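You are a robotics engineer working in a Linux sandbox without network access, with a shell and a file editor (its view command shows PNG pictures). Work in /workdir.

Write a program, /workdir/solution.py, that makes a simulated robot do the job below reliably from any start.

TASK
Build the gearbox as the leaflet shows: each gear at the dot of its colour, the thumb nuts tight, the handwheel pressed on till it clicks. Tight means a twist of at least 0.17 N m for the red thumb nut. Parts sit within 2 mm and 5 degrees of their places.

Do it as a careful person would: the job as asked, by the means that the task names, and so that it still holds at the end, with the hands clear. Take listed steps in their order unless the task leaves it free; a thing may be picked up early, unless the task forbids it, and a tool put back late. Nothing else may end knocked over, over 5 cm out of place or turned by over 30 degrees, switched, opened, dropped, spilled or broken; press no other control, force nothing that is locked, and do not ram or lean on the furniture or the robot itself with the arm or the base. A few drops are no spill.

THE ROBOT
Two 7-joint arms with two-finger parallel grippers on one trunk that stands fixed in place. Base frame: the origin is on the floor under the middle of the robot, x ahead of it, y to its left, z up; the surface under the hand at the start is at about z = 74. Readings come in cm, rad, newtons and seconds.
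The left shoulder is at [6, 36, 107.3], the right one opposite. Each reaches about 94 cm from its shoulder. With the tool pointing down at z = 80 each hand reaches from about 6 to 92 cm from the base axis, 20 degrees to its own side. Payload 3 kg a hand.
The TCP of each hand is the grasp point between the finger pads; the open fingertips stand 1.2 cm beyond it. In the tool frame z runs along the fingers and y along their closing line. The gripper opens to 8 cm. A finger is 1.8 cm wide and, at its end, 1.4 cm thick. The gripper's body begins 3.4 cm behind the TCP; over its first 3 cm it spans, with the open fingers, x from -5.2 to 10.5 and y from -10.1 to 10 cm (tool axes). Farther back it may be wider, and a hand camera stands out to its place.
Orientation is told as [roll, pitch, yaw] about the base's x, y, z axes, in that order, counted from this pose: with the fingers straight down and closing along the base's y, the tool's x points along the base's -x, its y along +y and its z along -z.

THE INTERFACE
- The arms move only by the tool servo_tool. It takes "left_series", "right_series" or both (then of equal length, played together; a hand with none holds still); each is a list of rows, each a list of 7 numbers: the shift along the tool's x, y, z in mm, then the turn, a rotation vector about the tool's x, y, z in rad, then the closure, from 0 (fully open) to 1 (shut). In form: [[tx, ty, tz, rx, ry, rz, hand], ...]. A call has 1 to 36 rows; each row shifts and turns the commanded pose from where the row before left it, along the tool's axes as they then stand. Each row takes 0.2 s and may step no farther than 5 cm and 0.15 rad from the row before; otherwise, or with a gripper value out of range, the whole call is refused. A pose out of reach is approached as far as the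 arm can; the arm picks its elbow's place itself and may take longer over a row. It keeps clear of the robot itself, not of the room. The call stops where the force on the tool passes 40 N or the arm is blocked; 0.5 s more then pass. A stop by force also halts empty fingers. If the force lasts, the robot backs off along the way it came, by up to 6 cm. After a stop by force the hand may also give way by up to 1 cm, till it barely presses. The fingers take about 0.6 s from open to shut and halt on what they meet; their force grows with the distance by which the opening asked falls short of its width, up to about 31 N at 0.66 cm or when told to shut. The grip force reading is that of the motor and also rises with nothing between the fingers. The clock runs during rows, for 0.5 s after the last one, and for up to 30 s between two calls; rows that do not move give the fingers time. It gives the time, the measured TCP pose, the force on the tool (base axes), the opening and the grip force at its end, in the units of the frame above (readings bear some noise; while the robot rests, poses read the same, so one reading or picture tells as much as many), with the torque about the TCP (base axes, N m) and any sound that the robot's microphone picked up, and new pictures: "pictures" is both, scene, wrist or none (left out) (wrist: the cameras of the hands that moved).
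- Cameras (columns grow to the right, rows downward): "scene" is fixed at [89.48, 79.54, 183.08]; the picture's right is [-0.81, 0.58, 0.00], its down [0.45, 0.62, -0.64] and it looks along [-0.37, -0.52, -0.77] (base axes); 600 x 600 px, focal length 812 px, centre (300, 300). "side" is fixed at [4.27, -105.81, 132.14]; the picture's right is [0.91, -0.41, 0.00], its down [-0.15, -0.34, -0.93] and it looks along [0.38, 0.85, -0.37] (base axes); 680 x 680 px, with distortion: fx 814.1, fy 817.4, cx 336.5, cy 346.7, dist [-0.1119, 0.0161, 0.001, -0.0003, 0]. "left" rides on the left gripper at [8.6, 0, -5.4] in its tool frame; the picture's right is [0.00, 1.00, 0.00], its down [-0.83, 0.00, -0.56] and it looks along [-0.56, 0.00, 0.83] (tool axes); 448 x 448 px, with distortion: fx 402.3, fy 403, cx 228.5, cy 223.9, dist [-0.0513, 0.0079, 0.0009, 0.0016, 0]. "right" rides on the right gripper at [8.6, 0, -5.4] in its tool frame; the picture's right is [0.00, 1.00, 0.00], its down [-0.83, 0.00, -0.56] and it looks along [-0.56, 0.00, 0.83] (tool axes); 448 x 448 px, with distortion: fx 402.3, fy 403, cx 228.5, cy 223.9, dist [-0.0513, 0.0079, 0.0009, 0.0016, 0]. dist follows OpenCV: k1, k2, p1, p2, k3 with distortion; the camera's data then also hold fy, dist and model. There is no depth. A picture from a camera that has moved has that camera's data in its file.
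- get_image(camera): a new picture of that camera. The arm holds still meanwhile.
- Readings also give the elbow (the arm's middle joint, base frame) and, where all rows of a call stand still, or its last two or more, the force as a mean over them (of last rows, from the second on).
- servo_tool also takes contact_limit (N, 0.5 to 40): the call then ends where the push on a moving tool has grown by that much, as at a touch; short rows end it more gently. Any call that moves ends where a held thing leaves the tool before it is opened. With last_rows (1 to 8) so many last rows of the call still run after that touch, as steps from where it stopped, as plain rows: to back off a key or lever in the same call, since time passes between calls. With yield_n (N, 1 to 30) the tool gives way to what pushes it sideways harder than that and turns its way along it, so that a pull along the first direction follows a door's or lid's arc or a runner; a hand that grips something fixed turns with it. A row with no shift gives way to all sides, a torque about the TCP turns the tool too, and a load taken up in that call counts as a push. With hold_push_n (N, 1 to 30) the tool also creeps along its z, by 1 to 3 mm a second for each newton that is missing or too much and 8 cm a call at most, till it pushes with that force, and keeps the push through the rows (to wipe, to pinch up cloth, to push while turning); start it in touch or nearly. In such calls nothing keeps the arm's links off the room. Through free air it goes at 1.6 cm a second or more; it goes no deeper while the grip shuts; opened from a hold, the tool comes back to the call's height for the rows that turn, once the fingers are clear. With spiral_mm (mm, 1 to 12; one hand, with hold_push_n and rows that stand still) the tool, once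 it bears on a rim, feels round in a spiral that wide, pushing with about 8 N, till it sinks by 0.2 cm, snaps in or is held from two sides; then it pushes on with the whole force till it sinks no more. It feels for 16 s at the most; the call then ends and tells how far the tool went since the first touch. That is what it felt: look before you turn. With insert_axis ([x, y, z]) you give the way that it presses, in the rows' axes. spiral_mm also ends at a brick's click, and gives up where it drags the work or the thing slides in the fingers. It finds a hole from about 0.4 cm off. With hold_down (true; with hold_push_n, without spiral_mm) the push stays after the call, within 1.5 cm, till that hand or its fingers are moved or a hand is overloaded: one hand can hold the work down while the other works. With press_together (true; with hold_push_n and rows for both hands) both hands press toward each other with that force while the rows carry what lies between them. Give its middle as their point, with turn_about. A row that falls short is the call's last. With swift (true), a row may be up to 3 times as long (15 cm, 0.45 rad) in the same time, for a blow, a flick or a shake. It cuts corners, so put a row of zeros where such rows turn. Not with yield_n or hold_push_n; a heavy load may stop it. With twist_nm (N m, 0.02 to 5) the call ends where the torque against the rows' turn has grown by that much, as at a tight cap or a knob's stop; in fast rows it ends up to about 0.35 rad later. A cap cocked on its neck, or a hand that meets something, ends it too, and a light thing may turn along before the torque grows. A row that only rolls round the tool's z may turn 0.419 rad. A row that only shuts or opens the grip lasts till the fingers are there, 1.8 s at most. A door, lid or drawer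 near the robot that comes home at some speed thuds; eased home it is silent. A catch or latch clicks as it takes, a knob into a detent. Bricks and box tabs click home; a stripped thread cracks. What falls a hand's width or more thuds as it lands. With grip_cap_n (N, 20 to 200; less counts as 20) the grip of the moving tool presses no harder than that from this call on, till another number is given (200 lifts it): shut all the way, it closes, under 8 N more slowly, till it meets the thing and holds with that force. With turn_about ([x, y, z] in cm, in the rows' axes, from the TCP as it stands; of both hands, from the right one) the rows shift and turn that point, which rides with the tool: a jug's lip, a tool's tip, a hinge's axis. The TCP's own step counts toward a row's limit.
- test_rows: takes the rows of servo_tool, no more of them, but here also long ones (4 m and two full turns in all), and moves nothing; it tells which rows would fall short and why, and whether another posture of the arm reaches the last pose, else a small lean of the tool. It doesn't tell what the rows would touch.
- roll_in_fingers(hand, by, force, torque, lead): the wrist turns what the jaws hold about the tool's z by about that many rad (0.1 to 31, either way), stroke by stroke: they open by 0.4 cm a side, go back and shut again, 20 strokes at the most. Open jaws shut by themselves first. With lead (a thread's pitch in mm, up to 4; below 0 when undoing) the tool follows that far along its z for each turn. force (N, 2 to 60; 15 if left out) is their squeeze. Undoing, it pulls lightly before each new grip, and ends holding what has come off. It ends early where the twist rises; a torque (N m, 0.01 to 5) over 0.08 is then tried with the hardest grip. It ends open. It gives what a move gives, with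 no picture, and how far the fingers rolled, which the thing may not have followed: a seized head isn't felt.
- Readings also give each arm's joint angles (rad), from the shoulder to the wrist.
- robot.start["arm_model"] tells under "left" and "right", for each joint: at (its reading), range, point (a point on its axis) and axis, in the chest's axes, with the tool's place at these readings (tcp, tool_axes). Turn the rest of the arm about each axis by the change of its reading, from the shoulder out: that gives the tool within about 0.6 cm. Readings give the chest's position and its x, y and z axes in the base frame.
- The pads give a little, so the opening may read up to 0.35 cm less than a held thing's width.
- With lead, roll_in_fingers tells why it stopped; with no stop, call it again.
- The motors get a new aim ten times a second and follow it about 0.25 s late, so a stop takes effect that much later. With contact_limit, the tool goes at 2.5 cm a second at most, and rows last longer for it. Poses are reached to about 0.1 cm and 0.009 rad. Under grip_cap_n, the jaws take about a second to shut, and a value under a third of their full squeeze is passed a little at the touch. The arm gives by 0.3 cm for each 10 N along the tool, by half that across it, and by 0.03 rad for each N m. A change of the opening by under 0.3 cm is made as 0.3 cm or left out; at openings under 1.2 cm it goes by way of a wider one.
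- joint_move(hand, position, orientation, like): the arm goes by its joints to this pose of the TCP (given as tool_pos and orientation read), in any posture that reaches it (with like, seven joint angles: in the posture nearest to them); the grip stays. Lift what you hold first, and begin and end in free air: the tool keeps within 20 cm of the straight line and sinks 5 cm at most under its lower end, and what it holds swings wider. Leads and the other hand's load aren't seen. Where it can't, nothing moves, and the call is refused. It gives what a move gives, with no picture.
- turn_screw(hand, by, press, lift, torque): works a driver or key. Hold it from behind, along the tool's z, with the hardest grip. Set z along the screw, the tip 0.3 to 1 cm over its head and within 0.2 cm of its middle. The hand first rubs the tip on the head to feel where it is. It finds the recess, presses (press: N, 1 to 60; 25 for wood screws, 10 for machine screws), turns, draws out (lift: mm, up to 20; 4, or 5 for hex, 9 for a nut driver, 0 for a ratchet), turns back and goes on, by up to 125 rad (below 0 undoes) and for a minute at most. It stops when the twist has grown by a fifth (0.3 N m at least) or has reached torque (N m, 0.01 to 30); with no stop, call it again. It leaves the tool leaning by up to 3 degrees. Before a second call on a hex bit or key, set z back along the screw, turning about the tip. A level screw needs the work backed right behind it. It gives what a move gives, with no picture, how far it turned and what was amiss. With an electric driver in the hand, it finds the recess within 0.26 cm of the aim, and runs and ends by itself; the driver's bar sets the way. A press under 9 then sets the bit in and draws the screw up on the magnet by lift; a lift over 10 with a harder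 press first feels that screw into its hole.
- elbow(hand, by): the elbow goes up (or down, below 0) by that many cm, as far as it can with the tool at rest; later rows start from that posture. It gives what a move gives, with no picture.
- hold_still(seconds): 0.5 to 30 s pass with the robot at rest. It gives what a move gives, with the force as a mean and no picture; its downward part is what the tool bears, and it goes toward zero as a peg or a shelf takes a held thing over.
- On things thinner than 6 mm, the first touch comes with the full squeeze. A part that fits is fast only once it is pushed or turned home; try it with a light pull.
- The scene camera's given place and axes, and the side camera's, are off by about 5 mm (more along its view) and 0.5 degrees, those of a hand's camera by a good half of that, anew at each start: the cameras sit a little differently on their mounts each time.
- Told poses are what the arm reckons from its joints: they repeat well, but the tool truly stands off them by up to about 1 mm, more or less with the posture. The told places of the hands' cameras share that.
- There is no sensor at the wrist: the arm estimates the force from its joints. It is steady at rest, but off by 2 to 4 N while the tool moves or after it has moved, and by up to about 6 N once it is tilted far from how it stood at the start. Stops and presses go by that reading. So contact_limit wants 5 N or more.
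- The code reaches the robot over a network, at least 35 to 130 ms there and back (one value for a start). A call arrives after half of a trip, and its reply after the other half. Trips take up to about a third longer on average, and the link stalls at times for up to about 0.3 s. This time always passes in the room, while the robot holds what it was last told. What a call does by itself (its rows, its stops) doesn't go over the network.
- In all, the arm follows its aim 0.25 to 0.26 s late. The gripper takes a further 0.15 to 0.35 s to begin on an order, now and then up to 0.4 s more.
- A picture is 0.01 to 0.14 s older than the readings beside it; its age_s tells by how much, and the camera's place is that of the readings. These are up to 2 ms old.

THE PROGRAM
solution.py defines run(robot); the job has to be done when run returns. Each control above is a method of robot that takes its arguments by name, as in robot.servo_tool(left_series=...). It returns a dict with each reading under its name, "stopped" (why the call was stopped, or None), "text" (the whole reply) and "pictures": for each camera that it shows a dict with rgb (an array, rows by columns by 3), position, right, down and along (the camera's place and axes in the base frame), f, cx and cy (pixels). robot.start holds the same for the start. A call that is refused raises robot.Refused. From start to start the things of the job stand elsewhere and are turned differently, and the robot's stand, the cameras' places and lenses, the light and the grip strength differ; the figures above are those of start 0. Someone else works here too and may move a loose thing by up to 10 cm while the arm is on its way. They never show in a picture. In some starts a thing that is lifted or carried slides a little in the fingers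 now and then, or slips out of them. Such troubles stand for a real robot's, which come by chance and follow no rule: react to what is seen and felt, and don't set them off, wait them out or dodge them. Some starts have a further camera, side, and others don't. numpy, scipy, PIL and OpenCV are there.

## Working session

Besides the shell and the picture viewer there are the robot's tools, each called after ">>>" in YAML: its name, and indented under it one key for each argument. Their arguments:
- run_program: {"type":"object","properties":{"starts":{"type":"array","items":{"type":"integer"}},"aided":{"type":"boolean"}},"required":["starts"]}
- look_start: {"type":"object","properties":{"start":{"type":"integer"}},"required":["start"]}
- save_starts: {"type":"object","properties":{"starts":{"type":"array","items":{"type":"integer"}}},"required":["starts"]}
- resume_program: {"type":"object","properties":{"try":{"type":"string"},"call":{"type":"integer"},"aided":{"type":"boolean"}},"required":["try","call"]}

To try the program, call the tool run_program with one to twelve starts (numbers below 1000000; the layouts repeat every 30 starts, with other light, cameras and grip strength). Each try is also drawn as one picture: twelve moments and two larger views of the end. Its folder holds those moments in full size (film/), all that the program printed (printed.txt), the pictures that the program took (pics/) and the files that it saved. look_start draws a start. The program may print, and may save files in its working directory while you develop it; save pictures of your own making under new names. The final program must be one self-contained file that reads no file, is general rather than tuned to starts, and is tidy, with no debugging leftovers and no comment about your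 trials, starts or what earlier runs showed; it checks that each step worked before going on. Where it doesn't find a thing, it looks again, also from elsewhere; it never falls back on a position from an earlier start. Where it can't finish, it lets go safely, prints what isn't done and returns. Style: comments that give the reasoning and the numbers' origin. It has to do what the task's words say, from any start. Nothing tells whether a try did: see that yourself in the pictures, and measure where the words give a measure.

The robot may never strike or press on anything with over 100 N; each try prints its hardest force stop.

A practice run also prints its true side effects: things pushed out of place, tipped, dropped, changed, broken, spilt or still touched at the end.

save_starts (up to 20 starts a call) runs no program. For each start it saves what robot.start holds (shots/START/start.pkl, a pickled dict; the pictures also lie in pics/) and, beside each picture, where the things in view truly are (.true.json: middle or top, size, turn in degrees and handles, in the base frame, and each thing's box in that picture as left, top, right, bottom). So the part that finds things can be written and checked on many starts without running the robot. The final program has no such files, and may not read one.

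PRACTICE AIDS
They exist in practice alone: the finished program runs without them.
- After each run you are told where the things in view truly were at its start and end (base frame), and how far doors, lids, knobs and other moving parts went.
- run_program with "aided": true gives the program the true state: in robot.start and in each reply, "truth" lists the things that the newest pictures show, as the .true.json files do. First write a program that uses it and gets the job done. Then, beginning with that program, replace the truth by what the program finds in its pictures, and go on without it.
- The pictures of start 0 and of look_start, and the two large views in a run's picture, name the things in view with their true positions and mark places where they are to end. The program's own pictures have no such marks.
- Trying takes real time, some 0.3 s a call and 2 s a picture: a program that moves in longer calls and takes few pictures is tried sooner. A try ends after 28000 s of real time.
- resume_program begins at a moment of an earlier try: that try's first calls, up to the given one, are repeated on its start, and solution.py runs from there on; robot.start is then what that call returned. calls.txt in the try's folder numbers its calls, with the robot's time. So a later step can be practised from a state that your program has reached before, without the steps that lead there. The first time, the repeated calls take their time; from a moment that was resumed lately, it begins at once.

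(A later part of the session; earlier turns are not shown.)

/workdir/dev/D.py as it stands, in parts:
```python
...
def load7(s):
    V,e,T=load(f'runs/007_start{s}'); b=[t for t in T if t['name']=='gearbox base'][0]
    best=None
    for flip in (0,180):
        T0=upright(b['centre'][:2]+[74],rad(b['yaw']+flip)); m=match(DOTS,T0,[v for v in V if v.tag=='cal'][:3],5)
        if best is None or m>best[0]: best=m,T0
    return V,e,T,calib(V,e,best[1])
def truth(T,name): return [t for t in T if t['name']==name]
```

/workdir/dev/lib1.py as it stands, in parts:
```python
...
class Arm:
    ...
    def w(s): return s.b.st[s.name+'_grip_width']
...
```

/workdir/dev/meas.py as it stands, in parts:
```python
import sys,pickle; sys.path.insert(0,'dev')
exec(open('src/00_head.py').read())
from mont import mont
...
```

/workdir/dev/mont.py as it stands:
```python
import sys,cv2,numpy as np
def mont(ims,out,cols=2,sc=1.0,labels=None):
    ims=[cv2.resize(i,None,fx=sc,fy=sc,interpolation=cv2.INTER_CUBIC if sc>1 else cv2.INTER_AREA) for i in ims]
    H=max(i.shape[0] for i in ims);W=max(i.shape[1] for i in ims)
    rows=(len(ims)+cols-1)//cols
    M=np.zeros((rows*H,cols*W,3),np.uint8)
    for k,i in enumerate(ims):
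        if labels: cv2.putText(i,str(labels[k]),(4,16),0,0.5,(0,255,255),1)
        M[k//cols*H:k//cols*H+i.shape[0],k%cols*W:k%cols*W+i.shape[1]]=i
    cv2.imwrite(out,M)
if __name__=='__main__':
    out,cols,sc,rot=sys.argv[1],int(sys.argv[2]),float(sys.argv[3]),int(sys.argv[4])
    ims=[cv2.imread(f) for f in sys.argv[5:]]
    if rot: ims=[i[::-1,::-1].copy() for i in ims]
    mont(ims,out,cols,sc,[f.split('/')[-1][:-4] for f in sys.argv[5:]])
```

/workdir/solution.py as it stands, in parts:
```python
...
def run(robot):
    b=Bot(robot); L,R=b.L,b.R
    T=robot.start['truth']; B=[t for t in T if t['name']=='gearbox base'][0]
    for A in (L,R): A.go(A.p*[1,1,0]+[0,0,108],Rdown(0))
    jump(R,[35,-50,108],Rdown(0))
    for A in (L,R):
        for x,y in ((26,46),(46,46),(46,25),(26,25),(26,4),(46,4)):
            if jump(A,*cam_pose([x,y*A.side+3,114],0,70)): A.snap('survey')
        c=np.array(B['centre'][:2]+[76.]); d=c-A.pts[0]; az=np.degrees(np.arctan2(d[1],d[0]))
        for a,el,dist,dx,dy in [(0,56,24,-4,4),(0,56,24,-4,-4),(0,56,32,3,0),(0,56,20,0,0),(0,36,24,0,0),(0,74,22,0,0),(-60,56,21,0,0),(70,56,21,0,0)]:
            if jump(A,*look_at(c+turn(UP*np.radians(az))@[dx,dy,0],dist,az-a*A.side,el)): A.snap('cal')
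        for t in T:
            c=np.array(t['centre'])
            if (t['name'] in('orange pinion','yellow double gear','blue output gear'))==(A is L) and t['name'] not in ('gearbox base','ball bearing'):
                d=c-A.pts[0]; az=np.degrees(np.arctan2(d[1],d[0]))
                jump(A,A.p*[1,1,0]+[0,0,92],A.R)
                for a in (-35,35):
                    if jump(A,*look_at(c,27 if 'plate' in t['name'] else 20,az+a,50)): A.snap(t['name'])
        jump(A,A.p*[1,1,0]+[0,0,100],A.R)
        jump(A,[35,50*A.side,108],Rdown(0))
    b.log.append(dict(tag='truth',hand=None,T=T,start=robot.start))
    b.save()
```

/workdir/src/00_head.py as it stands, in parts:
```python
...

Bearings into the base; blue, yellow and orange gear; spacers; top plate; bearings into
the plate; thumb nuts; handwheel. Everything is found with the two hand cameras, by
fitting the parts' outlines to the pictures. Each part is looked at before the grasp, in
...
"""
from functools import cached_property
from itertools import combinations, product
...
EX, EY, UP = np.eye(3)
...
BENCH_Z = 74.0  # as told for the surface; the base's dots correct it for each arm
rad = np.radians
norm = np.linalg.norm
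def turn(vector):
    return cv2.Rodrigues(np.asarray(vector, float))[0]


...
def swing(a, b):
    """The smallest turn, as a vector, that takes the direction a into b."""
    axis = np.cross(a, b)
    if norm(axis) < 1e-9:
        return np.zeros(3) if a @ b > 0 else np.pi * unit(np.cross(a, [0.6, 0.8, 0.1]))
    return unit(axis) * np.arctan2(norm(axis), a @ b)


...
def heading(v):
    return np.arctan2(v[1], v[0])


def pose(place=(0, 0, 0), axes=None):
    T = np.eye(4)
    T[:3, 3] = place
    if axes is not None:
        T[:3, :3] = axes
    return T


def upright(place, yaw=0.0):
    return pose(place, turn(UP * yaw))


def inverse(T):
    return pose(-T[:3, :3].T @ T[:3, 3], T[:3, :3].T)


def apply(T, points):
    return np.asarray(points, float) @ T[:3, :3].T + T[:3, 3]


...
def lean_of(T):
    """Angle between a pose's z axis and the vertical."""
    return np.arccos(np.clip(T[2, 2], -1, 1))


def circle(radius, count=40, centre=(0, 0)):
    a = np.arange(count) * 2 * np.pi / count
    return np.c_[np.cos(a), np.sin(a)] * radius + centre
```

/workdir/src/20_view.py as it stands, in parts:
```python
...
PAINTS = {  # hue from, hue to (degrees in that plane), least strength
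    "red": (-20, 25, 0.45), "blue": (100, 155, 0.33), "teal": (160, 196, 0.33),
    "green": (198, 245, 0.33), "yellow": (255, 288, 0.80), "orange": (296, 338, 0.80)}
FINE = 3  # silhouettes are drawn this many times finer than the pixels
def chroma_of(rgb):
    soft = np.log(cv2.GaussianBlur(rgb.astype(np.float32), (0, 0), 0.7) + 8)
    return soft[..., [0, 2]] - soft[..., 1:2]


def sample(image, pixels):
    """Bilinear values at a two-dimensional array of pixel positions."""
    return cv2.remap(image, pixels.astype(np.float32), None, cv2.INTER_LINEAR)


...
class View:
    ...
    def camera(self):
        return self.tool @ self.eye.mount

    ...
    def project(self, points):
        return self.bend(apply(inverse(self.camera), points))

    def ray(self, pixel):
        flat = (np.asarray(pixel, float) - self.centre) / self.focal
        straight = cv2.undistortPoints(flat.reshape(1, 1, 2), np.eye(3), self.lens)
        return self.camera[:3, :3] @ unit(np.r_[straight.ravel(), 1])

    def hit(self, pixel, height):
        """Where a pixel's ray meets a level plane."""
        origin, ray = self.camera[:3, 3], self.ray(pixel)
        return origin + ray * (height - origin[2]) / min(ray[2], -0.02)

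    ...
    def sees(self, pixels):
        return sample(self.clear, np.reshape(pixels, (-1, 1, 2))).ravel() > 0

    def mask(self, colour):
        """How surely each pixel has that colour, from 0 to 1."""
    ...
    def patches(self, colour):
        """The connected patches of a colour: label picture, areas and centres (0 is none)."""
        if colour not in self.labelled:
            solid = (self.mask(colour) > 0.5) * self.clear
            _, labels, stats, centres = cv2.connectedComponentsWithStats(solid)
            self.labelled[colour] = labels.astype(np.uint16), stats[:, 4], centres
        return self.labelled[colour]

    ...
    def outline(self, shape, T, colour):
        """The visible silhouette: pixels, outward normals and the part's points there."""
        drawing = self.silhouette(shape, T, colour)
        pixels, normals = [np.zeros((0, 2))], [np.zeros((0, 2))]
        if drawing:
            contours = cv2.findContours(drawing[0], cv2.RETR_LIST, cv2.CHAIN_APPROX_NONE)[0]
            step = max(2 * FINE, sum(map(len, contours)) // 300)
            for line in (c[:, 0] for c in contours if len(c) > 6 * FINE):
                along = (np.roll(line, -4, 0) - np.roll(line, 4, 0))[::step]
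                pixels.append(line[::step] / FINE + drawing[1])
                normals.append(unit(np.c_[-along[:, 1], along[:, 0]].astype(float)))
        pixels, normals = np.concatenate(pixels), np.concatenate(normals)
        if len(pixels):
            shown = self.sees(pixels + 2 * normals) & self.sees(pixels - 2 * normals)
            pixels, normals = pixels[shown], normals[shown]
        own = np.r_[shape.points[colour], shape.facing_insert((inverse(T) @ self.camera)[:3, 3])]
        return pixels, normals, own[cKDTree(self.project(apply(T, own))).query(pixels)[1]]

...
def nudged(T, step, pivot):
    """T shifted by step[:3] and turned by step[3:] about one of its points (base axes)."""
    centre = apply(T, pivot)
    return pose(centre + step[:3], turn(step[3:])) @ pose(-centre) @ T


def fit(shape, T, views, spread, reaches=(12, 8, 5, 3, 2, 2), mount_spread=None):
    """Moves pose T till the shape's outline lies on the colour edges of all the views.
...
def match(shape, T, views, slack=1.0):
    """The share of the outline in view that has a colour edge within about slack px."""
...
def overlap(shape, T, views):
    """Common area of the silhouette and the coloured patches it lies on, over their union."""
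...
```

View /workdir/v/a.png

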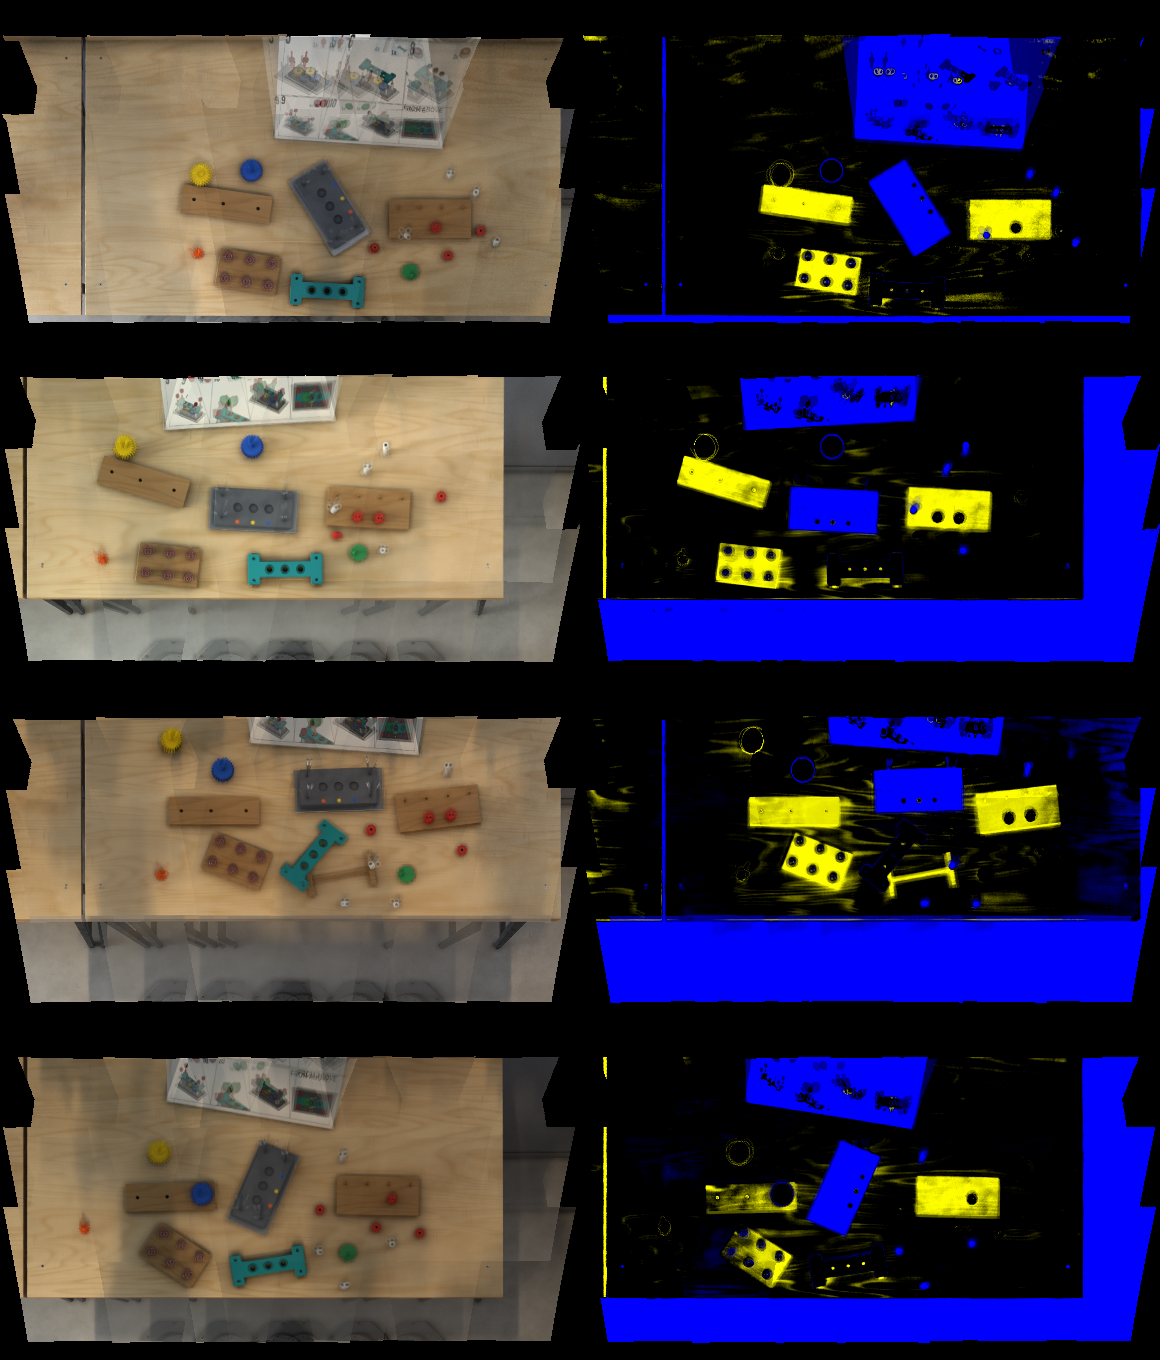

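```bash
cd /workdir; cat > dev/t.py <<'E'
exec(open('dev/D.py').read())
from scipy.optimize import minimize
ims=[]
for s in (2,3,6,11,12,16,17,20,22,23,26,27):
    V,e,T,B=load7(s); W=[v for v in V if v.tag=='survey']; base=B['right']
    xs,ys=np.arange(40,110,0.25),np.arange(-60,60,0.25)
    X,Y=np.meshgrid(xs,ys,indexing='ij'); P=np.stack([X,Y,0*X+74.3],-1); n=np.zeros(X.shape); gr=n.copy()
    for v in W:
        uv=v.project(P); ok=sample(v.clear,uv)>0; w=ok/norm(P-v.camera[:3,3],axis=-1)**4
        n+=w; gr+=sample(v.mask('grey'),uv)*w
    g=(gr/(n+1e-20)>0.5); loc=apply(inverse(base),P); g&=~((abs(loc[...,0])<12.5)&(abs(loc[...,1])<7))
    g=cv2.morphologyEx(g.astype(np.uint8),cv2.MORPH_OPEN,np.ones((5,5))); k,lab,st,_=cv2.connectedComponentsWithStats(g)
    k=1+np.argmax(st[1:,4]*(st[1:,0]>0)); m=lab==k; cols=np.nonzero(m.any(0))[0]; fx=xs[m.argmax(0)[cols]]; fy=ys[cols]
    mid=slice(len(cols)//4,3*len(cols)//4); a,b=np.polyfit(fy[mid],fx[mid],1); on=abs(fx-a*fy-b)<0.6; y0,y1=fy[on].min(),fy[on].max(); yc=(y0+y1)/2
    F=upright([a*yc+b,yc,74.3],-np.arctan(a))
    U,H=np.meshgrid(np.arange(-18,18,.2),np.arange(0.5,14,.2))
    def cost(p):
        Q=apply(F,np.stack([H*np.sin(p[0])+p[1],U,H*np.cos(p[0])],-1)); I=[]
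        for v in V:
            if v.tag not in('survey','cal'): continue
            uv=v.project(Q); ok=sample(v.clear,uv)>0; im=np.log(sample(v.rgb,uv).mean(2)+10).astype(np.float32); im=cv2.GaussianBlur(im,(0,0),1)-cv2.GaussianBlur(im,(0,0),5); I.append(np.where(cv2.erode(ok.astype(np.uint8),np.ones((9,9)))>0,im,np.nan))
        I=np.array(I); n=np.isfinite(I).sum(0); return -(np.nansum(I,0)**2-np.nansum(I**2,0)).sum()/(np.nansum(I**2,0)*(n-1)).sum()
    p=min(([rad(t),0.] for t in range(10,55,4)),key=cost); r=minimize(cost,p,method='Nelder-Mead',options=dict(maxfev=50,initial_simplex=np.array(p)+[[0,0],[.04,0],[0,.3]]))
    print(s,F[:2,3],np.degrees(-np.arctan(a)).round(1),'w',round((y1-y0)*np.hypot(1,a),1),'lean',np.degrees(r.x[0]).round(1),r.x[1].round(2),round(r.fun,2),'base rel',(inverse(F)@base)[:2,3],np.degrees(heading(base[:,0])).round())
E
time python dev/t.py
```

```text
2 [ 64.579 -19.875] -5.6 w 30.9 lean 31.8 -0.78 -0.84 base rel [-17.198  10.936] -148.0
3 [77.203 -2.   ] 12.5 w 42.0 lean 29.2 -0.7 -0.87 base rel [-21.353   5.822] 90.0
6 [80.199  9.75 ] 1.9 w 36.5 lean 19.4 0.6 -0.75 base rel [-22.284   2.715] 87.0
11 [69.77 -4.75] -2.4 w 42.0 lean 34.9 -1.22 -0.79 base rel [-21.266   0.389] 81.0
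12 [83.847 -8.5  ] -3.9 w 42.1 lean 29.0 -0.06 -0.89 base rel [-10.529  -1.742] 92.0
16 [77.183 12.625] -9.5 w 41.8 lean 29.8 -0.34 -0.89 base rel [-17.943  -6.288] 157.0
17 [70.866 -3.125] -11.1 w 15.0 lean 23.1 0.51 -0.69 base rel [-22.963   2.416] -98.0
20 [76.625 -7.125] 12.8 w 41.8 lean 26.7 -0.36 -0.74 base rel [-20.21   17.458] 90.0
22 [81.557 13.75 ] 2.5 w 42.0 lean 31.0 -0.15 -0.87 base rel [-24.628  -0.337] 90.0
23 [69.932 -2.875] -19.2 w 16.7 lean 23.8 0.07 -0.64 base rel [-22.058   9.624] 86.0
26 [75.733 -0.625] -7.6 w 42.1 lean 29.5 -0.17 -0.86 base rel [-18.49    5.431] 84.0
27 [72.666  5.   ] -0.5 w 40.5 lean 32.4 -1.07 -0.84 base rel [-16.515  -8.273] 79.0
real	0m43.802s
user	0m43.010s
sys	0m0.546s
```

```bash
cd /workdir; cat > src/10_shapes.py <<'E'

# ---------------------------------------------------------------- the things of the job

def toothed(count, profile):
    """A ring that repeats a profile of (share of the pitch, radius) pairs."""
    share, radius = np.tile(np.array(profile, float), (count, 1)).T
    a = (np.repeat(np.arange(count), len(profile)) + share) * 2 * np.pi / count
    return np.c_[np.cos(a), np.sin(a)] * radius[:, None]


def teeth(count, radius):
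    """A gear's rim, with a tooth on the x axis."""
    return toothed(count, [(-0.3, radius - 0.39), (-0.09, radius), (0.09, radius),
                           (0.3, radius - 0.39)])


def lobes(count, outer, inner):
    """A knob's rim, with a lobe on the x axis."""
    share = np.arange(6) / 6
    return toothed(count, np.c_[share, inner + (outer - inner) * np.cos(np.pi * share) ** 2])


def polygon(corners):
    """A ring through the corners, in steps short enough to follow the lens's bending."""
    pairs = zip(np.array(corners, float), np.roll(corners, -1, 0))
    return np.concatenate([np.linspace(a, b, int(norm(b - a) / 0.5) + 1, endpoint=False)
                           for a, b in pairs])


def mirrored(quarter, centre=(0, 0)):
    """The ring that has these corners (from the x axis to the y axis) in each quadrant."""
    half = list(quarter) + [(-x, y) for x, y in quarter[::-1]]
    return polygon(half + [(-x, -y) for x, y in half]) + centre


class Shape:
    """Prisms along a thing's own z axis: (colour, from z, to z, outline, holes...).

    Prisms of colour None can't be told from their background and only count as
    obstacles. An insert is a disc of another colour on both ends of the thing.
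    """

    def __init__(self, *prisms, insert=None):
        self.prisms, self.insert = {}, insert
        walls, tops = {}, []
        for colour, low, high, *rings in prisms:
            self.prisms.setdefault(colour, []).append(
                [np.array([at_height(ring, z) for z in sorted({low, high})]) for ring in rings])
            levels = np.linspace(low, high, int((high - low) / 0.4 + 1.99))
            walls.setdefault(colour, []).extend(at_height(r, z) for r in rings for z in levels)
            rim = rings[0].astype(np.float32)
            grid = product(*[np.arange(a + 0.3, b, 0.6) for a, b in zip(rim.min(0), rim.max(0))])
            tops += [(*p, high) for p in grid if cv2.pointPolygonTest(rim, p, False) > 0]
        self.prisms.pop(None, None)
        self.walls = {colour: np.concatenate(points) for colour, points in walls.items()}
        self.cloud = np.concatenate([*self.walls.values(), np.reshape(tops, (-1, 3))])
        self.ends = self.cloud[:, 2].min(), self.cloud[:, 2].max()
        self.middle = UP * np.mean(self.ends)
        self.radius = norm(self.cloud - self.middle, axis=1).max()

    def facing_insert(self, viewpoint):
        """The insert's ring as seen from a point in the thing's own frame (may be empty)."""
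        beyond = viewpoint[2] - self.middle[2]
        if self.insert is None or abs(beyond) < np.ptp(self.ends):
            return np.zeros((0, 3))
        return at_height(self.insert, self.ends[int(beyond > 0)])


def gear(colour, length, *levels):
    """Journals of radius 0.37 at both ends, a collar between, and the toothed levels."""
    return Shape((colour, 0, length, circle(0.37, 20)), (colour, 0.6, 3.3, circle(0.57, 20)),
                 *[(colour, *level) for level in levels])


# The base's frame: origin on the bench, x from the blue dot to the orange, dots toward +y.
POCKETS = {"blue": (-3.85, 0), "yellow": (0, 0), "orange": (3.85, 0)}
STUDS = list(product((-7.8, 7.8), (-2.7, 2.7)))
BLOCK_TOP, STUD_TOP, POCKET_DEPTH = 1.9, 6.6, 0.4
BASE = Shape(*[(colour, BLOCK_TOP, BLOCK_TOP, circle(0.45, 24, (x, 3.6)))
               for colour, (x, _) in POCKETS.items()],
             (None, 0, 0.3, mirrored([(11, 5.4)])), (None, 0.3, BLOCK_TOP, mirrored([(9.6, 4.4)])),
             *[(None, BLOCK_TOP, STUD_TOP, circle(0.3, 8, stud)) for stud in STUDS])
PLATE_RINGS = [mirrored([(9.2, 3.58), (8.98, 3.8), (6.62, 3.8), (6.4, 3.58), (6.4, 1.9)]),
               *[circle(0.36, 16, stud) for stud in STUDS]]
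RACK_TOP = 1.4
RACKS = [Shape(("rack", 0, RACK_TOP, mirrored([(11.1, 3.5)]))),
         Shape(("rack", 0, RACK_TOP, mirrored([(10.1, 4.8)])),
               *[(None, RACK_TOP, 2.3, circle(0.25, 6, (x, y)))
                 for x in (-8.1, -2.7, 2.7, 8.1) for y in (-2.4, 2.4)]),
         Shape(("rack", 0, RACK_TOP, mirrored([(7.5, 4.8)]))),
         Shape(("rack", 0, RACK_TOP, mirrored([(8.4, 4.2), (7.2, 4.2), (7.2, 0.6)])))]
# The leaflet is an A3 sheet that leans back by 30 degrees; origin mid-way on its lower edge.
LEAFLET = Shape(("grey", 0, 0, mirrored([(14.85, 21)], (14.85, 0))))
LEAFLET_SLOPE = pose(UP * 0.3, turn(-EY * rad(60)))


@dataclass(eq=False)
class Kind:
    name: str
    count: int
    shape: Shape
    area: tuple  # least and most cm2 of its colour that a camera can see
    order: int  # it looks the same so many times in a turn (0: round)
    leans: tuple  # degrees by which it may lean when at rest
    width: float  # across the place where it is gripped
    hold: float  # height of that place over its foot
    depth: float  # how far that place lies beyond the TCP

    @property
    def colour(self):
        return next(iter(self.shape.prisms))


BEARING = Kind("bearing", 6, Shape(("seal", 0.68, 0.68, circle(0.92, 32), circle(0.6, 24)),
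                                   (None, 0, 0.7, circle(1.1, 20))),
               (0.4, 2.4), 0, (0,), 2.2, 0.5, 0.95)
BLUE = Kind("blue gear", 1, gear("blue", 4.65, (0.95, 1.92, teeth(26, 2.77))),
            (8, 34), 26, (0, 21, 131, 180), 0.74, 4.05, 0.55)
YELLOW = Kind("yellow gear", 1, gear("yellow", 4.68, (0.95, 2.1, teeth(12, 1.37)),
                                     (2.13, 3.1, teeth(26, 2.77))),
              (8, 34), 26, (0, 41, 70, 147, 180), 0.74, 4.05, 0.55)
PINION = Kind("orange pinion", 1, gear("orange", 5.72, (2.13, 3.1, teeth(12, 1.37))),
              (2.5, 12), 12, (0, 64, 90, 110, 180), 0.74, 4.9, 0.3)
SPACER = Kind("spacer", 4, Shape(("grey", 0, 3.2, circle(0.7, 24))),
              (1.2, 7), 0, (0, 65, 90), 1.4, 2.45, 0.45)
PLATE = Kind("top plate", 1, Shape(
    ("teal", 0, 0.3, *PLATE_RINGS, *[circle(0.68, 24, p) for p in POCKETS.values()]),
    ("teal", 0.3, 0.7, *PLATE_RINGS, *[circle(1.12, 24, p) for p in POCKETS.values()])),
    (25, 110), 2, (0,), 3.8, 0.35, 0.9)
NUT = Kind("thumb nut", 4, Shape(("red", 0, 0.41, circle(0.69, 24)),
                                 ("red", 0.41, 1.5, lobes(8, 1.21, 1.06)), insert=circle(0.42, 16)),
           (2.2, 7), 8, (0, 30, 60, 90, 120, 150, 180), 2.3, 0.95, 0.6)
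WHEEL = Kind("handwheel", 1, Shape(("green", 0, 1.25, lobes(10, 2.09, 1.88)),
                                   ("green", 1.25, 2.78, circle(0.44, 20, (1.2, 0)))),
             (5, 21), 1, (0, 25, 90, 150), 4.0, 0.7, 0.75)
KINDS = [BEARING, BLUE, YELLOW, PINION, SPACER, PLATE, NUT, WHEEL]


@dataclass(eq=False)
class Thing:
    shape: Shape
    pose: np.ndarray
    kind: Kind = None  # None for what stands fixed
    fitted: bool = False  # it is in its place in the gearbox

    @property
    def middle(self):
        return apply(self.pose, self.shape.middle)

    @property
    def cloud(self):
        return apply(self.pose, self.shape.cloud)


def finger_boxes(opening):
    """Both fingers in the tool's frame, each a pad and a stem that slants outward."""
    for near, far, wide, top, bottom in ((0, 1.4, 0.9, -0.7, 1.2), (0.7, 2.0, 1.0, -1.7, -0.6),
                                         (1.2, 2.7, 1.05, -3.4, -1.7)):
        for side in (1, -1):
            a, b = sorted(side * (opening / 2 + d) for d in (near, far))
            yield np.array([-wide, a, top]), np.array([wide, b, bottom])
E
python - <<'E'
p='src/00_head.py'; s=open(p).read()
s=s.replace("from functools","from dataclasses import dataclass\nfrom functools")
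s=s.rstrip()+'''


def at_height(ring, z):
    return np.c_[ring, np.full(len(ring), z)]
'''
open(p,'w').write(s)
p='src/20_view.py'; s=open(p).read()
s=s.replace("shape.points[colour]","shape.walls[colour]")
s=s.replace('''    "red": (-20, 25, 0.45), "blue": (100, 155, 0.33), "teal": (160, 196, 0.33),
    "green": (198, 245, 0.33), "yellow": (255, 288, 0.80), "orange": (296, 338, 0.80)}''','''    "red": (-20, 25, 0.45), "seal": (-22, 35, 0.26), "blue": (100, 155, 0.33),
    "teal": (160, 196, 0.33), "green": (198, 245, 0.33), "yellow": (255, 288, 0.80),
    "orange": (296, 338, 0.80)}''')
open(p,'w').write(s)
E
cat > src/25_find.py <<'E'

# ---------------------------------------------------------------- finding things

FREE = [0.6, 0.6, 0.6, 0.2, 0.2, 0.3]  # spreads for fit(): any way,
LEVEL = [0.6, 0.6, 0.6, 0, 0, 0.3]  # and staying upright


def showing(views, point, most=4):
    """The nearest views that have a point well inside the picture."""
    around = np.array([[0, 0], [14, 0], [-14, 0], [0, 14], [0, -14]])
    views = [view for view in views if view.sees(view.project(point) + around).all()]
    return sorted(views, key=lambda view: norm(view.camera[:3, 3] - point))[:most]


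def spots_of(view, colour, area, height):
    """Centre pixels of the patches that would have that area (cm2) at that height."""
    _, areas, centres = view.patches(colour)
    for size, centre in zip(areas[1:], centres[1:]):
        if size > 12:
            far = norm(view.hit(centre, height) - view.camera[:3, 3])
            if area[0] < size * (far / view.focal[0]) ** 2 < area[1]:
                yield centre


def find_base(views):
    """The base's pose from its three dots in a row, and how well they match."""
    best, height = (None, 0), BENCH_Z + BLOCK_TOP
    for view in views:
        dots = [[view.hit(p, height) for p in spots_of(view, colour, (0.2, 1.3), height)]
                for colour in POCKETS]
        for blue, yellow, orange in product(*dots):
            if abs(norm(orange - blue) - 7.7) < 0.7 and norm(blue + orange - 2 * yellow) < 0.6:
                T = upright(yellow, heading(orange - blue)) @ pose([0, -3.6, -BLOCK_TOP])
                near = showing(views, yellow)
                T = fit(BASE, T, near, LEVEL, (8, 5, 3))
                best = max(best, (T, match(BASE, T, near, 3) * len(near)), key=lambda b: b[1])
    return best[0]


def sightings(kind, views):
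    """Points over the bench where rays to patches of a kind's colour and size cross."""
    rays = [(view.camera[:3, 3], view.ray(centre)) for view in views
            for centre in spots_of(view, kind.colour, kind.area, BENCH_Z + 2)]
    crossings = []
    for (a, u), (b, v) in combinations(rays, 2):
        if norm(a - b) > 3 and u @ v < 0.995:
            s, t = np.linalg.lstsq(np.c_[u, -v], b - a, rcond=None)[0]
            gap, point = norm(a + s * u - b - t * v), (a + s * u + b + t * v) / 2
            if gap < 0.5 + 0.25 * kind.shape.radius and -1 < point[2] - BENCH_Z < 9:
                crossings.append(point)
    while crossings:
        near = norm(np.array(crossings)[:, None] - crossings, axis=2) < 0.7 * kind.shape.radius
        group = near[near.sum(1).argmax()]
        yield np.median(np.array(crossings)[group], 0)
        crossings = [point for point, used in zip(crossings, group) if not used]


def polish(kind, T, views, spread=FREE):
    """Fits a nearly right pose, trying each phase of the teeth or lobes."""
    pitch = 2 * np.pi / kind.order if kind.order > 2 else 0
    poses = [fit(kind.shape, T @ upright([0, 0, 0], pitch * share), views, spread, (4, 3, 2, 2))
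             for share in ((0, 1 / 3, -1 / 3) if pitch else (0,))]
    return max(poses, key=lambda T: match(kind.shape, T, views))


def likeness(kind, T, views):
    return (overlap(kind.shape, T, views) + match(kind.shape, T, views, 1.5)) / 2


def recognise(kind, point, views):
    """The pose of a part whose middle is near point, however it lies, and its likeness."""
    shape, guesses = kind.shape, []
    spins = np.arange(0, 360 / kind.order, 18) if kind.order in (1, 2) else [0]
    for lean in kind.leans:
        ways = np.arange(0, 360, 45) if lean % 180 else [0]
        for way, spin in product(ways, spins[::4] if lean % 180 else spins):
            axes = turn(UP * rad(way)) @ turn(EY * rad(lean)) @ turn(UP * rad(spin))
            guesses.append(pose(point, axes) @ pose(-shape.middle))
    guesses.sort(key=lambda T: -overlap(shape, T, views[:2]))
    # Standing up and standing on its head look much alike, so both always get a full fit.
    plain = [next((T for T in guesses if T[2, 2] * sign > 0.99), None) for sign in (1, -1)]
    tried = [T for T in plain if T is not None] + [T for T in guesses if abs(T[2, 2]) < 0.99][:4]
    reach = int(np.clip(3 * shape.radius, 8, 24))
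    spread = LEVEL if kind is BEARING else np.multiply(FREE, [2, 2, 2, 1, 1, 1])
    poses = [fit(shape, T, views, spread, (reach, reach, reach // 2, 4)) for T in tried]
    poses.sort(key=lambda T: -likeness(kind, T, views))
    poses = [polish(kind, T, views, spread) for T in poses[:2]]
    best = max(poses, key=lambda T: likeness(kind, T, views))
    if kind is SPACER and best[2, 2] < 0:  # its two ends are alike
        best = best @ pose(2 * shape.middle, turn(EX * np.pi))
    if lean_of(best) < rad(2 if kind is PLATE else 5):
        best = fit(shape, straightened(best, shape.middle), views, LEVEL, (3, 2, 2))
    return best, likeness(kind, best, views)


def straightened(T, pivot):
    return nudged(T, np.r_[0, 0, 0, swing(T[:3, 2], UP)], pivot)


class Plan:
    """The views' colour masks laid over a level plane, nearer views counting more."""

    CELL = 0.25

    def __init__(self, views, height):
        self.corner = np.array([10, -80, height])
        self.points = self.corner + self.CELL * np.moveaxis(np.mgrid[:420, :640, :1], 0, -1)[:, :, 0]
        pixels = [view.project(self.points).astype(np.float32) for view in views]
        weights = [sample(view.clear, p) / norm(self.points - view.camera[:3, 3], axis=-1) ** 4
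                   for view, p in zip(views, pixels)]
        self.share = {colour: np.float32(sum(
            sample(view.mask(colour), p) * w for view, p, w in zip(views, pixels, weights))
            / (sum(weights) + 1e-12)) for colour in ("bench", "rack", "grey")}

    def cells(self, points):
        index = np.round((np.asarray(points) - self.corner)[..., :2] / self.CELL).astype(int)
        return tuple(np.moveaxis(np.clip(index, 0, np.array(self.points.shape[:2]) - 1), -1, 0))

    def search(self, layer, ring, yaws):
        """The pose at which a ring holds most of a layer and has least of it just outside."""
        half = int(norm(ring, axis=1).max() / self.CELL) + 6
        best = (-np.inf, None)
        for yaw in yaws:
            inside = np.zeros((2 * half + 1,) * 2, np.uint8)
            turned = ring @ turn(UP * yaw)[:2, :2].T / self.CELL + half
            cv2.fillPoly(inside, [np.round(turned[:, ::-1]).astype(np.int32)], 1)
            outside = cv2.dilate(inside, np.ones((11, 11))) - inside
            score = cv2.filter2D(layer, -1, inside / inside.sum() - outside / outside.sum(),
                                 borderType=cv2.BORDER_CONSTANT)
            place = self.points[np.unravel_index(score.argmax(), score.shape)]
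            best = max(best, (score.max(), upright([*place[:2], BENCH_Z], yaw)), key=lambda b: b[0])
        return best


def find_racks(views):
    """The wooden racks that the parts came on; they are darker than the bench."""
    plan = Plan(views, BENCH_Z + RACK_TOP / 2)
    layer = plan.share["rack"].copy()
    for shape in RACKS:
        ring = shape.prisms["rack"][0][0][0, :, :2]
        score, T = plan.search(layer, ring, rad(np.arange(0, 180, 5)))
        if score > 0.25:
            T = fit(shape, T, showing(views, T[:3, 3]), [1, 1, 0, 0, 0, 0.1], (8, 5, 3, 2))
            local = apply(inverse(T), plan.points)
            layer[(np.abs(local[..., :2]) < ring.max(0) + 0.5).all(-1)] = 0
            yield Thing(shape, T)


def find_leaflet(views, base):
    """The leaflet, by its lower edge: a grey band 42 cm long with bench before it."""
    plan = Plan(views, BENCH_Z + 0.3)
    layer = cv2.morphologyEx(plan.share["grey"], cv2.MORPH_OPEN, np.ones((5, 5)))
    local = apply(inverse(base), plan.points)
    layer[(np.abs(local[..., :2]) < [11.5, 5.9]).all(-1) | (plan.points[..., 0] < base[0, 3])] = 0
    score, T = plan.search(layer, mirrored([(0.75, 21)]), rad(np.arange(-40, 41, 2)))
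    return score, T
E
cat > dev/t.py <<'E'
exec(open('dev/D.py').read())
names={'ball bearing':BEARING,'blue output gear':BLUE,'yellow double gear':YELLOW,'orange pinion':PINION,'white spacer':SPACER,'teal top plate':PLATE,'red thumb nut':NUT}
for s in map(int,sys.argv[1:]):
    V,e,T,B=load7(s); W=[v for v in V if v.tag=='survey']; t0=time.time()
    b=find_base(W); print('start',s,'base',(inverse(B['right'])@b)[:3,3],round(time.time()-t0,1))
    for kind in KINDS:
        t0=time.time(); out=[]
        for p in sightings(kind,W):
            U=showing(W,p,3)
            if len(U)<2: continue
            P,sc=recognise(kind,p,U); c=apply(P,kind.shape.middle)
            tr=[t for t in T if names.get(t['name']) is kind and norm(c-t['centre'])<2]
            out.append('%.2f:'%sc+('e%.2f/%d'%(norm(c-tr[0]['centre']),round(np.degrees(lean_of(P))-tr[0]['tilt'])) if tr else '(%.0f,%.0f,%.1f,%d)'%(*c,round(np.degrees(lean_of(P))))))
        print('  ',kind.name[:6],'%.1fs'%(time.time()-t0),' '.join(sorted(out,reverse=True)))
E
python dev/t.py 2 3 6 27
```

```text
start 2 base [ 0.031  0.007 -0.063] 0.6
   bearin 1.3s 0.27:(67,-22,78.1,0) 0.26:(69,3,80.0,0) 0.26:(69,2,80.0,0) 0.24:(67,-7,75.9,0) 0.23:(72,3,75.3,0) 0.23:(68,-1,78.9,0) 0.23:(67,-22,78.5,0) 0.22:(68,-1,78.7,0) 0.22:(67,-22,77.9,0) 0.21:(68,-1,79.0,0) 0.20:(68,-1,79.1,0) 0.20:(67,-9,77.4,0) 0.20:(67,-27,78.5,0) 0.19:(67,-33,77.4,0) 0.19:(67,-22,78.7,0) 0.19:(66,-33,76.2,0) 0.18:(68,-22,77.3,0) 0.18:(68,-17,80.4,0) 0.18:(48,-13,74.9,0) 0.17:(66,-27,76.3,0) 0.16:(70,-24,73.8,0) 0.15:(66,-8,79.0,0) 0.12:(70,-24,73.7,0) 0.12:(69,-25,75.5,0) 0.07:(62,-32,81.7,0)
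   blue g 0.5s 0.82:e0.08/0
   yellow 0.6s 0.86:e0.14/0
   orange 0.3s 0.84:e0.10/0
   spacer 1.2s 0.94:e0.12/0 0.90:e0.07/0 0.89:e0.11/0 0.88:e0.10/0 0.24:(60,13,74.7,53) 0.00:(58,12,75.1,0)
   top pl 0.2s 
   thumb  1.5s 0.90:(42,-45,74.8,7) 0.90:(36,-37,74.5,0) 0.88:(43,-34,76.1,0) 0.87:e0.12/-1
   handwh 0.5s 0.94:(32,-27,75.1,12)
start 3 base [-0.043 -0.019 -0.027] 0.5
   bearin 0.9s 0.30:(78,6,74.8,0) 0.30:(76,11,78.5,0) 0.30:(76,11,77.6,0) 0.25:(82,-13,79.1,0) 0.25:(77,4,77.5,0) 0.25:(76,15,79.5,0) 0.24:(82,-14,76.3,0) 0.24:(75,15,79.0,0) 0.23:(72,9,82.9,0) 0.22:(80,13,73.2,0) 0.18:(82,-9,79.0,0) 0.18:(81,-4,80.7,0) 0.18:(81,-3,79.7,0) 0.18:(52,3,74.2,0) 0.17:(87,-12,74.0,0) 0.15:(80,-9,79.1,0) 0.13:(81,12,74.1,0)
   blue g 0.5s 0.91:e0.03/1
   yellow 0.6s 0.90:e0.52/178
   orange 0.3s 0.81:e0.18/0
   spacer 1.4s 0.94:e0.14/0 0.90:e0.15/0 0.90:e0.14/0 0.89:e0.15/0 0.24:(63,16,76.6,27) 0.24:(62,14,75.7,64) 0.21:(63,15,75.2,67)
   top pl 0.4s 0.95:e0.07/0
   thumb  2.6s 0.91:e0.13/0 0.91:(58,-29,76.1,0) 0.90:(49,-33,74.7,0) 0.90:(43,-36,74.6,0) 0.51:(81,10,78.7,45) 0.39:(42,18,75.7,177)
   handwh 0.5s 0.93:(38,-27,75.3,23)
start 6 base [ 0.028 -0.098 -0.008] 0.6
   bearin 0.5s 0.86:e0.13/0 0.31:(81,21,76.0,0) 0.25:(85,-6,77.6,0) 0.24:(84,1,78.0,0) 0.24:(83,-6,76.7,0) 0.24:(81,19,77.8,0) 0.23:(82,0,77.0,0) 0.21:(83,-5,79.6,0) 0.21:(83,-5,76.3,0) 0.20:(84,5,77.4,0) 0.19:(84,6,77.9,0)
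   blue g 0.4s 0.83:(73,12,74.4,175)
   yellow 0.3s 0.89:e0.50/179
   orange 0.3s 0.77:e0.10/0
   spacer 0.8s 0.91:e0.24/0 0.88:e0.10/0 0.84:e0.23/0 0.40:(65,-17,79.4,10) 0.24:(73,14,74.9,86)
   top pl 0.5s 0.95:e0.14/0
   thumb  2.6s 0.90:(56,-14,76.0,0) 0.90:(55,-20,76.0,6) 0.89:e0.13/8 0.89:(56,-14,76.0,0) 0.86:(61,-35,74.7,0) 0.39:(42,39,75.8,177)
   handwh 0.5s 0.91:(47,-15,75.3,0)
start 27 base [-0.019  0.055  0.068] 0.6
   bearin 0.8s 0.32:(74,17,78.1,0) 0.31:(74,17,78.1,0) 0.30:(73,12,76.2,0) 0.28:(72,17,80.2,0) 0.26:(73,10,78.4,0) 0.22:(74,16,78.1,0) 0.21:(76,-14,79.0,0) 0.20:(75,-14,77.0,0) 0.20:(74,-7,77.2,0) 0.19:(80,-5,74.2,0) 0.19:(75,-7,79.8,0) 0.19:(74,-3,79.9,0) 0.18:(75,2,80.4,0) 0.18:(74,-3,79.2,0) 0.14:(75,2,81.4,0)
   blue g 0.5s 0.94:e0.11/1
   yellow 0.6s 0.87:e0.64/179
   orange 0.5s 0.89:e0.16/-2
   spacer 1.4s 0.93:e0.15/0 0.92:e0.47/0 0.91:e0.32/0 0.90:e0.07/0 0.90:e0.07/0 0.52:(71,22,75.5,78) 0.22:(58,25,75.5,67)
   top pl 0.5s 0.95:e0.19/0
   thumb  2.2s 0.94:e0.09/0 0.94:(44,-40,74.7,0) 0.93:(47,-28,74.8,0) 0.91:(47,-22,74.8,0) 0.41:(76,16,81.8,52)
   handwh 0.5s 0.95:(36,-24,75.4,0)
```

```bash
cd /workdir; cat > dev/t.py <<'E'
exec(open('dev/D.py').read())
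ims=[]
for s in (2,3,6,11,12,16,17,20,22,23,26,27):
    V,e,T,B=load7(s); W=[v for v in V if v.tag=='survey']
    c=np.mean([t['centre'] for t in truth(T,'ball bearing')],0); v=showing(W,c)[0]; u=np.clip(v.project(c).astype(int),70,378); sl=np.s_[u[1]-70:u[1]+70,u[0]-70:u[0]+70]
    a,b=np.moveaxis(chroma_of(v.rgb)-v.eye.wood+WOOD,-1,0); red=(a+b*0.54)
    ims.append(np.hstack([v.rgb[sl][:,:,::-1],np.repeat(np.clip(red[sl]*400,0,255).astype(np.uint8)[...,None],3,2)]))
    ring=v.project(np.concatenate([at_height(circle(0.76,16,t['centre'][:2]),76.8) for t in truth(T,'ball bearing')]))[None]
    print(s,np.median(sample(a,ring)).round(2),np.median(sample(b,ring)).round(2),np.percentile(sample(red,ring),[10,50,90]).round(2),np.percentile(red[v.mask('rack')>0.5],[50,90,99]).round(2))
mont(ims,'v/a.png',3,1.5)
E
python dev/t.py
```

```text
2 0.77 -0.01 [0.7  0.76 0.81] [0.04 0.06 0.07]
3 0.8 -0.03 [0.   0.79 0.89] [0.05 0.06 0.08]
6 0.84 -0.02 [0.74 0.83 0.91] [0.03 0.05 0.06]
11 0.72 0.02 [0.61 0.74 0.81] [0.04 0.06 0.08]
12 0.76 -0.02 [0.61 0.76 0.85] [0.04 0.06 0.07]
16 0.7 0.0 [0.   0.69 0.79] [0.03 0.05 0.06]
17 0.61 0.01 [0.51 0.62 0.72] [0.04 0.06 0.09]
20 0.72 -0.04 [0.41 0.71 0.87] [0.04 0.06 0.07]
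22 0.77 0.01 [0.66 0.77 0.86] [0.03 0.04 0.06]
23 0.74 0.0 [0.65 0.74 0.82] [0.04 0.05 0.07]
26 0.66 -0.01 [0.47 0.65 0.75] [0.03 0.05 0.06]
27 0.83 -0.02 [0.68 0.83 0.9 ] [0.05 0.06 0.08]
```

View /workdir/v/a.png

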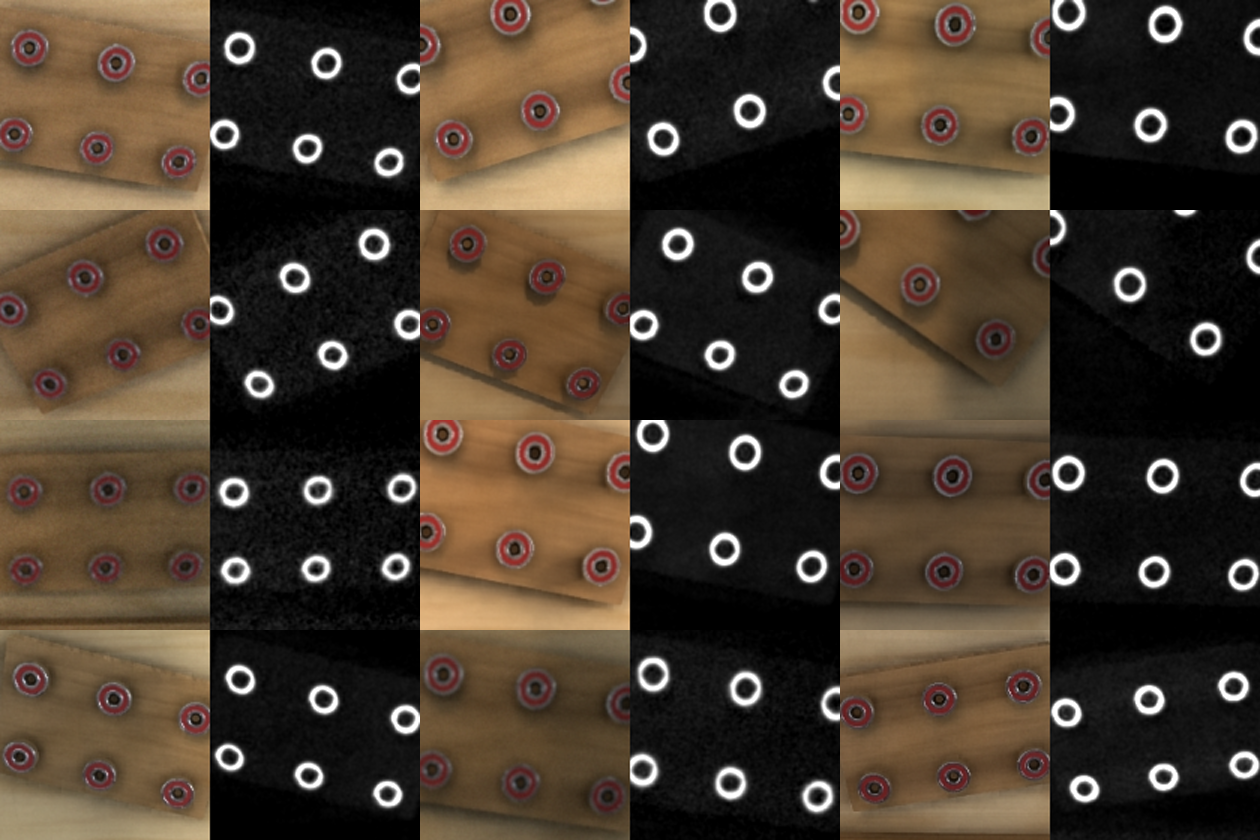

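```bash
cd /workdir; python - <<'E'
p='src/25_find.py'; s=open(p).read()
s=s.replace('''            far = norm(view.hit(centre, height) - view.camera[:3, 3])
            if area[0] < size * (far / view.focal[0]) ** 2 < area[1]:
''','''            local = apply(inverse(view.camera), view.hit(centre, height))
            if area[0] < size * local[2] ** 3 / norm(local) / view.focal.prod() < area[1]:
''')
s=s.replace('''    score, T = plan.search(layer, mirrored([(0.75, 21)]), rad(np.arange(-40, 41, 2)))
    return score, T
''','''    before = np.roll(plan.share["bench"], 6, axis=0)  # 1.5 cm nearer to the robot
    score, T = plan.search(layer * before, mirrored([(0.6, 21)]), rad(np.arange(-40, 41, 2)))
    if score < 0.25:
        return None
    T = T @ pose([-0.6, 0, 0]) @ LEAFLET_SLOPE
    T = fit(LEAFLET, T, showing(views, T[:3, 3]), [1, 1, 0, 0, 0, 0.03], (12, 8, 5, 3))
    return Thing(LEAFLET, T)
''')
s=s.replace('''def straightened(''','''def find_parts(kind, views, allowed):
    """The parts of a kind that the views show at places that pass allowed(point)."""
    found = []
    for point in filter(allowed, sightings(kind, views)):
        near = showing(views, point, 3)
        if len(near) > 1 and all(norm(point - thing.middle) > 1.2 for _, thing in found):
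            T, score = recognise(kind, point, near)
            thing = Thing(kind.shape, T, kind)
            if score > LIKELY and all(norm(thing.middle - other.middle) > 1.2 for _, other in found):
                found.append((score, thing))
    return [thing for _, thing in sorted(found, key=lambda pair: -pair[0])]


def straightened(''')
s=s.replace('''  # and staying upright
''','''  # and staying upright
LIKELY = 0.58  # real parts have a likeness of 0.7 to 0.95, look-alikes of 0.5 at most
''')
open(p,'w').write(s)
p='src/10_shapes.py'; s=open(p).read()
s=s.replace("(0, 21, 131, 180)","(0, 21, 131)").replace("(0, 41, 70, 147, 180)","(0, 41, 147)").replace("(0, 64, 90, 110, 180)","(0, 64, 90, 110)").replace("(0.4, 2.4)","(0.4, 3.0)")
open(p,'w').write(s)
p='src/20_view.py'; s=open(p).read()
s=s.replace("(-22, 35, 0.26)","(-22, 35, 0.33)")
open(p,'w').write(s)
E
cat > dev/t.py <<'E'
exec(open('dev/D.py').read())
names={'ball bearing':BEARING,'blue output gear':BLUE,'yellow double gear':YELLOW,'orange pinion':PINION,'white spacer':SPACER,'teal top plate':PLATE,'red thumb nut':NUT}
ims=[]
for s in map(int,sys.argv[2:]):
    V,e,T,B=load7(s); W=[v for v in V if v.tag=='survey']; t0=time.time()
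    b=find_base(W); racks=list(find_racks(W)); leaf=find_leaflet(W,b); t1=time.time(); things=[Thing(BASE,b),leaf]+racks; out=[]
    for kind in KINDS:
        F=find_parts(kind,W,lambda p:not(abs(apply(inverse(leaf.pose),p)[1])<23 and apply(inverse(leaf.pose),p)[2]<1.5)); things+=F
        if len(F)!=kind.count: out.append(f'{kind.name} n={len(F)}')
        for f in F:
            tr=[t for t in T if names.get(t['name']) is kind and norm(f.middle-t['centre'])<2]; l=np.degrees(lean_of(f.pose))
            if tr:
                if norm(f.middle-tr[0]['centre'])>0.3 or abs(l-tr[0]['tilt'])>5: out.append('%s e%.2f/%d'%(kind.name,norm(f.middle-tr[0]['centre']),l-tr[0]['tilt']))
            elif l>1 or kind not in(NUT,WHEEL): out.append('%s (%.0f,%.0f,%.1f,%d)'%(kind.name,*f.middle,l))
    print(s,len(racks),'%.1f %.1f'%(t1-t0,time.time()-t1),out)
    X,Y=np.meshgrid(np.arange(95,20,-0.25),np.arange(65,-60,-0.25),indexing='ij'); P=np.stack([X,Y,0*X+74.9],-1); acc=np.zeros(X.shape+(3,)); n=np.zeros(X.shape)+1e-20
    for v in W:
        uv=v.project(P); w=(sample(v.clear,uv)>0)/norm(P-v.camera[:3,3],axis=-1)**4; acc+=sample(v.rgb,uv)*w[...,None]; n+=w
    im=(acc/n[...,None])[:,:,::-1].astype(np.uint8).copy()
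    for t in things:
        c=apply(t.pose,np.concatenate(list(t.shape.walls.values())))
        for p in c[::1 if t.kind is None else 7]:
            i,j=int(round((95-p[0])*4)),int(round((65-p[1])*4))
            if 0<=i<300 and 0<=j<500: im[i,j]=(255,0,255)
    cv2.putText(im,str(s),(5,20),0,0.7,(0,0,255),2); ims.append(im)
mont(ims,sys.argv[1],2)
E
python dev/t.py v/a.png 2 3 6 11 12 16 & python dev/t.py v/b.png 17 20 22 23 26 27; wait
```

```text
17 3 4.6 5.2 ['yellow gear e0.52/176', 'thumb nut (38,-34,74.7,5)', 'thumb nut e0.18/5', 'handwheel (34,-20,75.4,7)']
20 3 4.3 5.1 ['blue gear n=0', 'spacer e0.37/0', 'thumb nut (59,-18,76.1,5)', 'handwheel (45,-11,75.5,6)']
22 4 4.1 5.5 ['thumb nut (70,-4,76.0,7)', 'handwheel (45,-4,75.4,11)']
23 4 4.1 5.3 ['thumb nut e0.50/170', 'thumb nut (51,-17,76.3,8)', 'thumb nut (38,-18,74.8,5)', 'handwheel (33,1,75.3,12)']
26 4 4.0 5.8 ['blue gear e0.07/6', 'yellow gear n=0', 'thumb nut e0.06/5', 'handwheel (40,-6,73.9,171)']
27 3 4.4 5.7 ['spacer e0.39/0']
2 3 4.7 5.1 ['spacer n=3', 'top plate n=0', 'thumb nut (42,-45,74.8,6)', 'handwheel (32,-27,75.1,12)']
3 4 4.3 6.0 ['yellow gear e0.50/178', 'handwheel (38,-27,75.3,22)']
6 4 4.1 5.7 ['bearing n=5', 'blue gear e0.42/0', 'spacer n=3', 'thumb nut (55,-20,76.0,5)', 'thumb nut e0.13/7', 'handwheel (47,-15,75.3,5)']
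11 4 4.3 6.6 ['thumb nut (44,-28,74.8,8)', 'thumb nut (51,-39,74.7,6)', 'handwheel (39,-23,75.1,17)']
12 4 4.2 5.2 ['thumb nut (65,-32,76.2,6)']
16 3 4.4 5.2 ['bearing n=5', 'yellow gear e0.57/175', 'handwheel (42,-12,75.4,11)']
```

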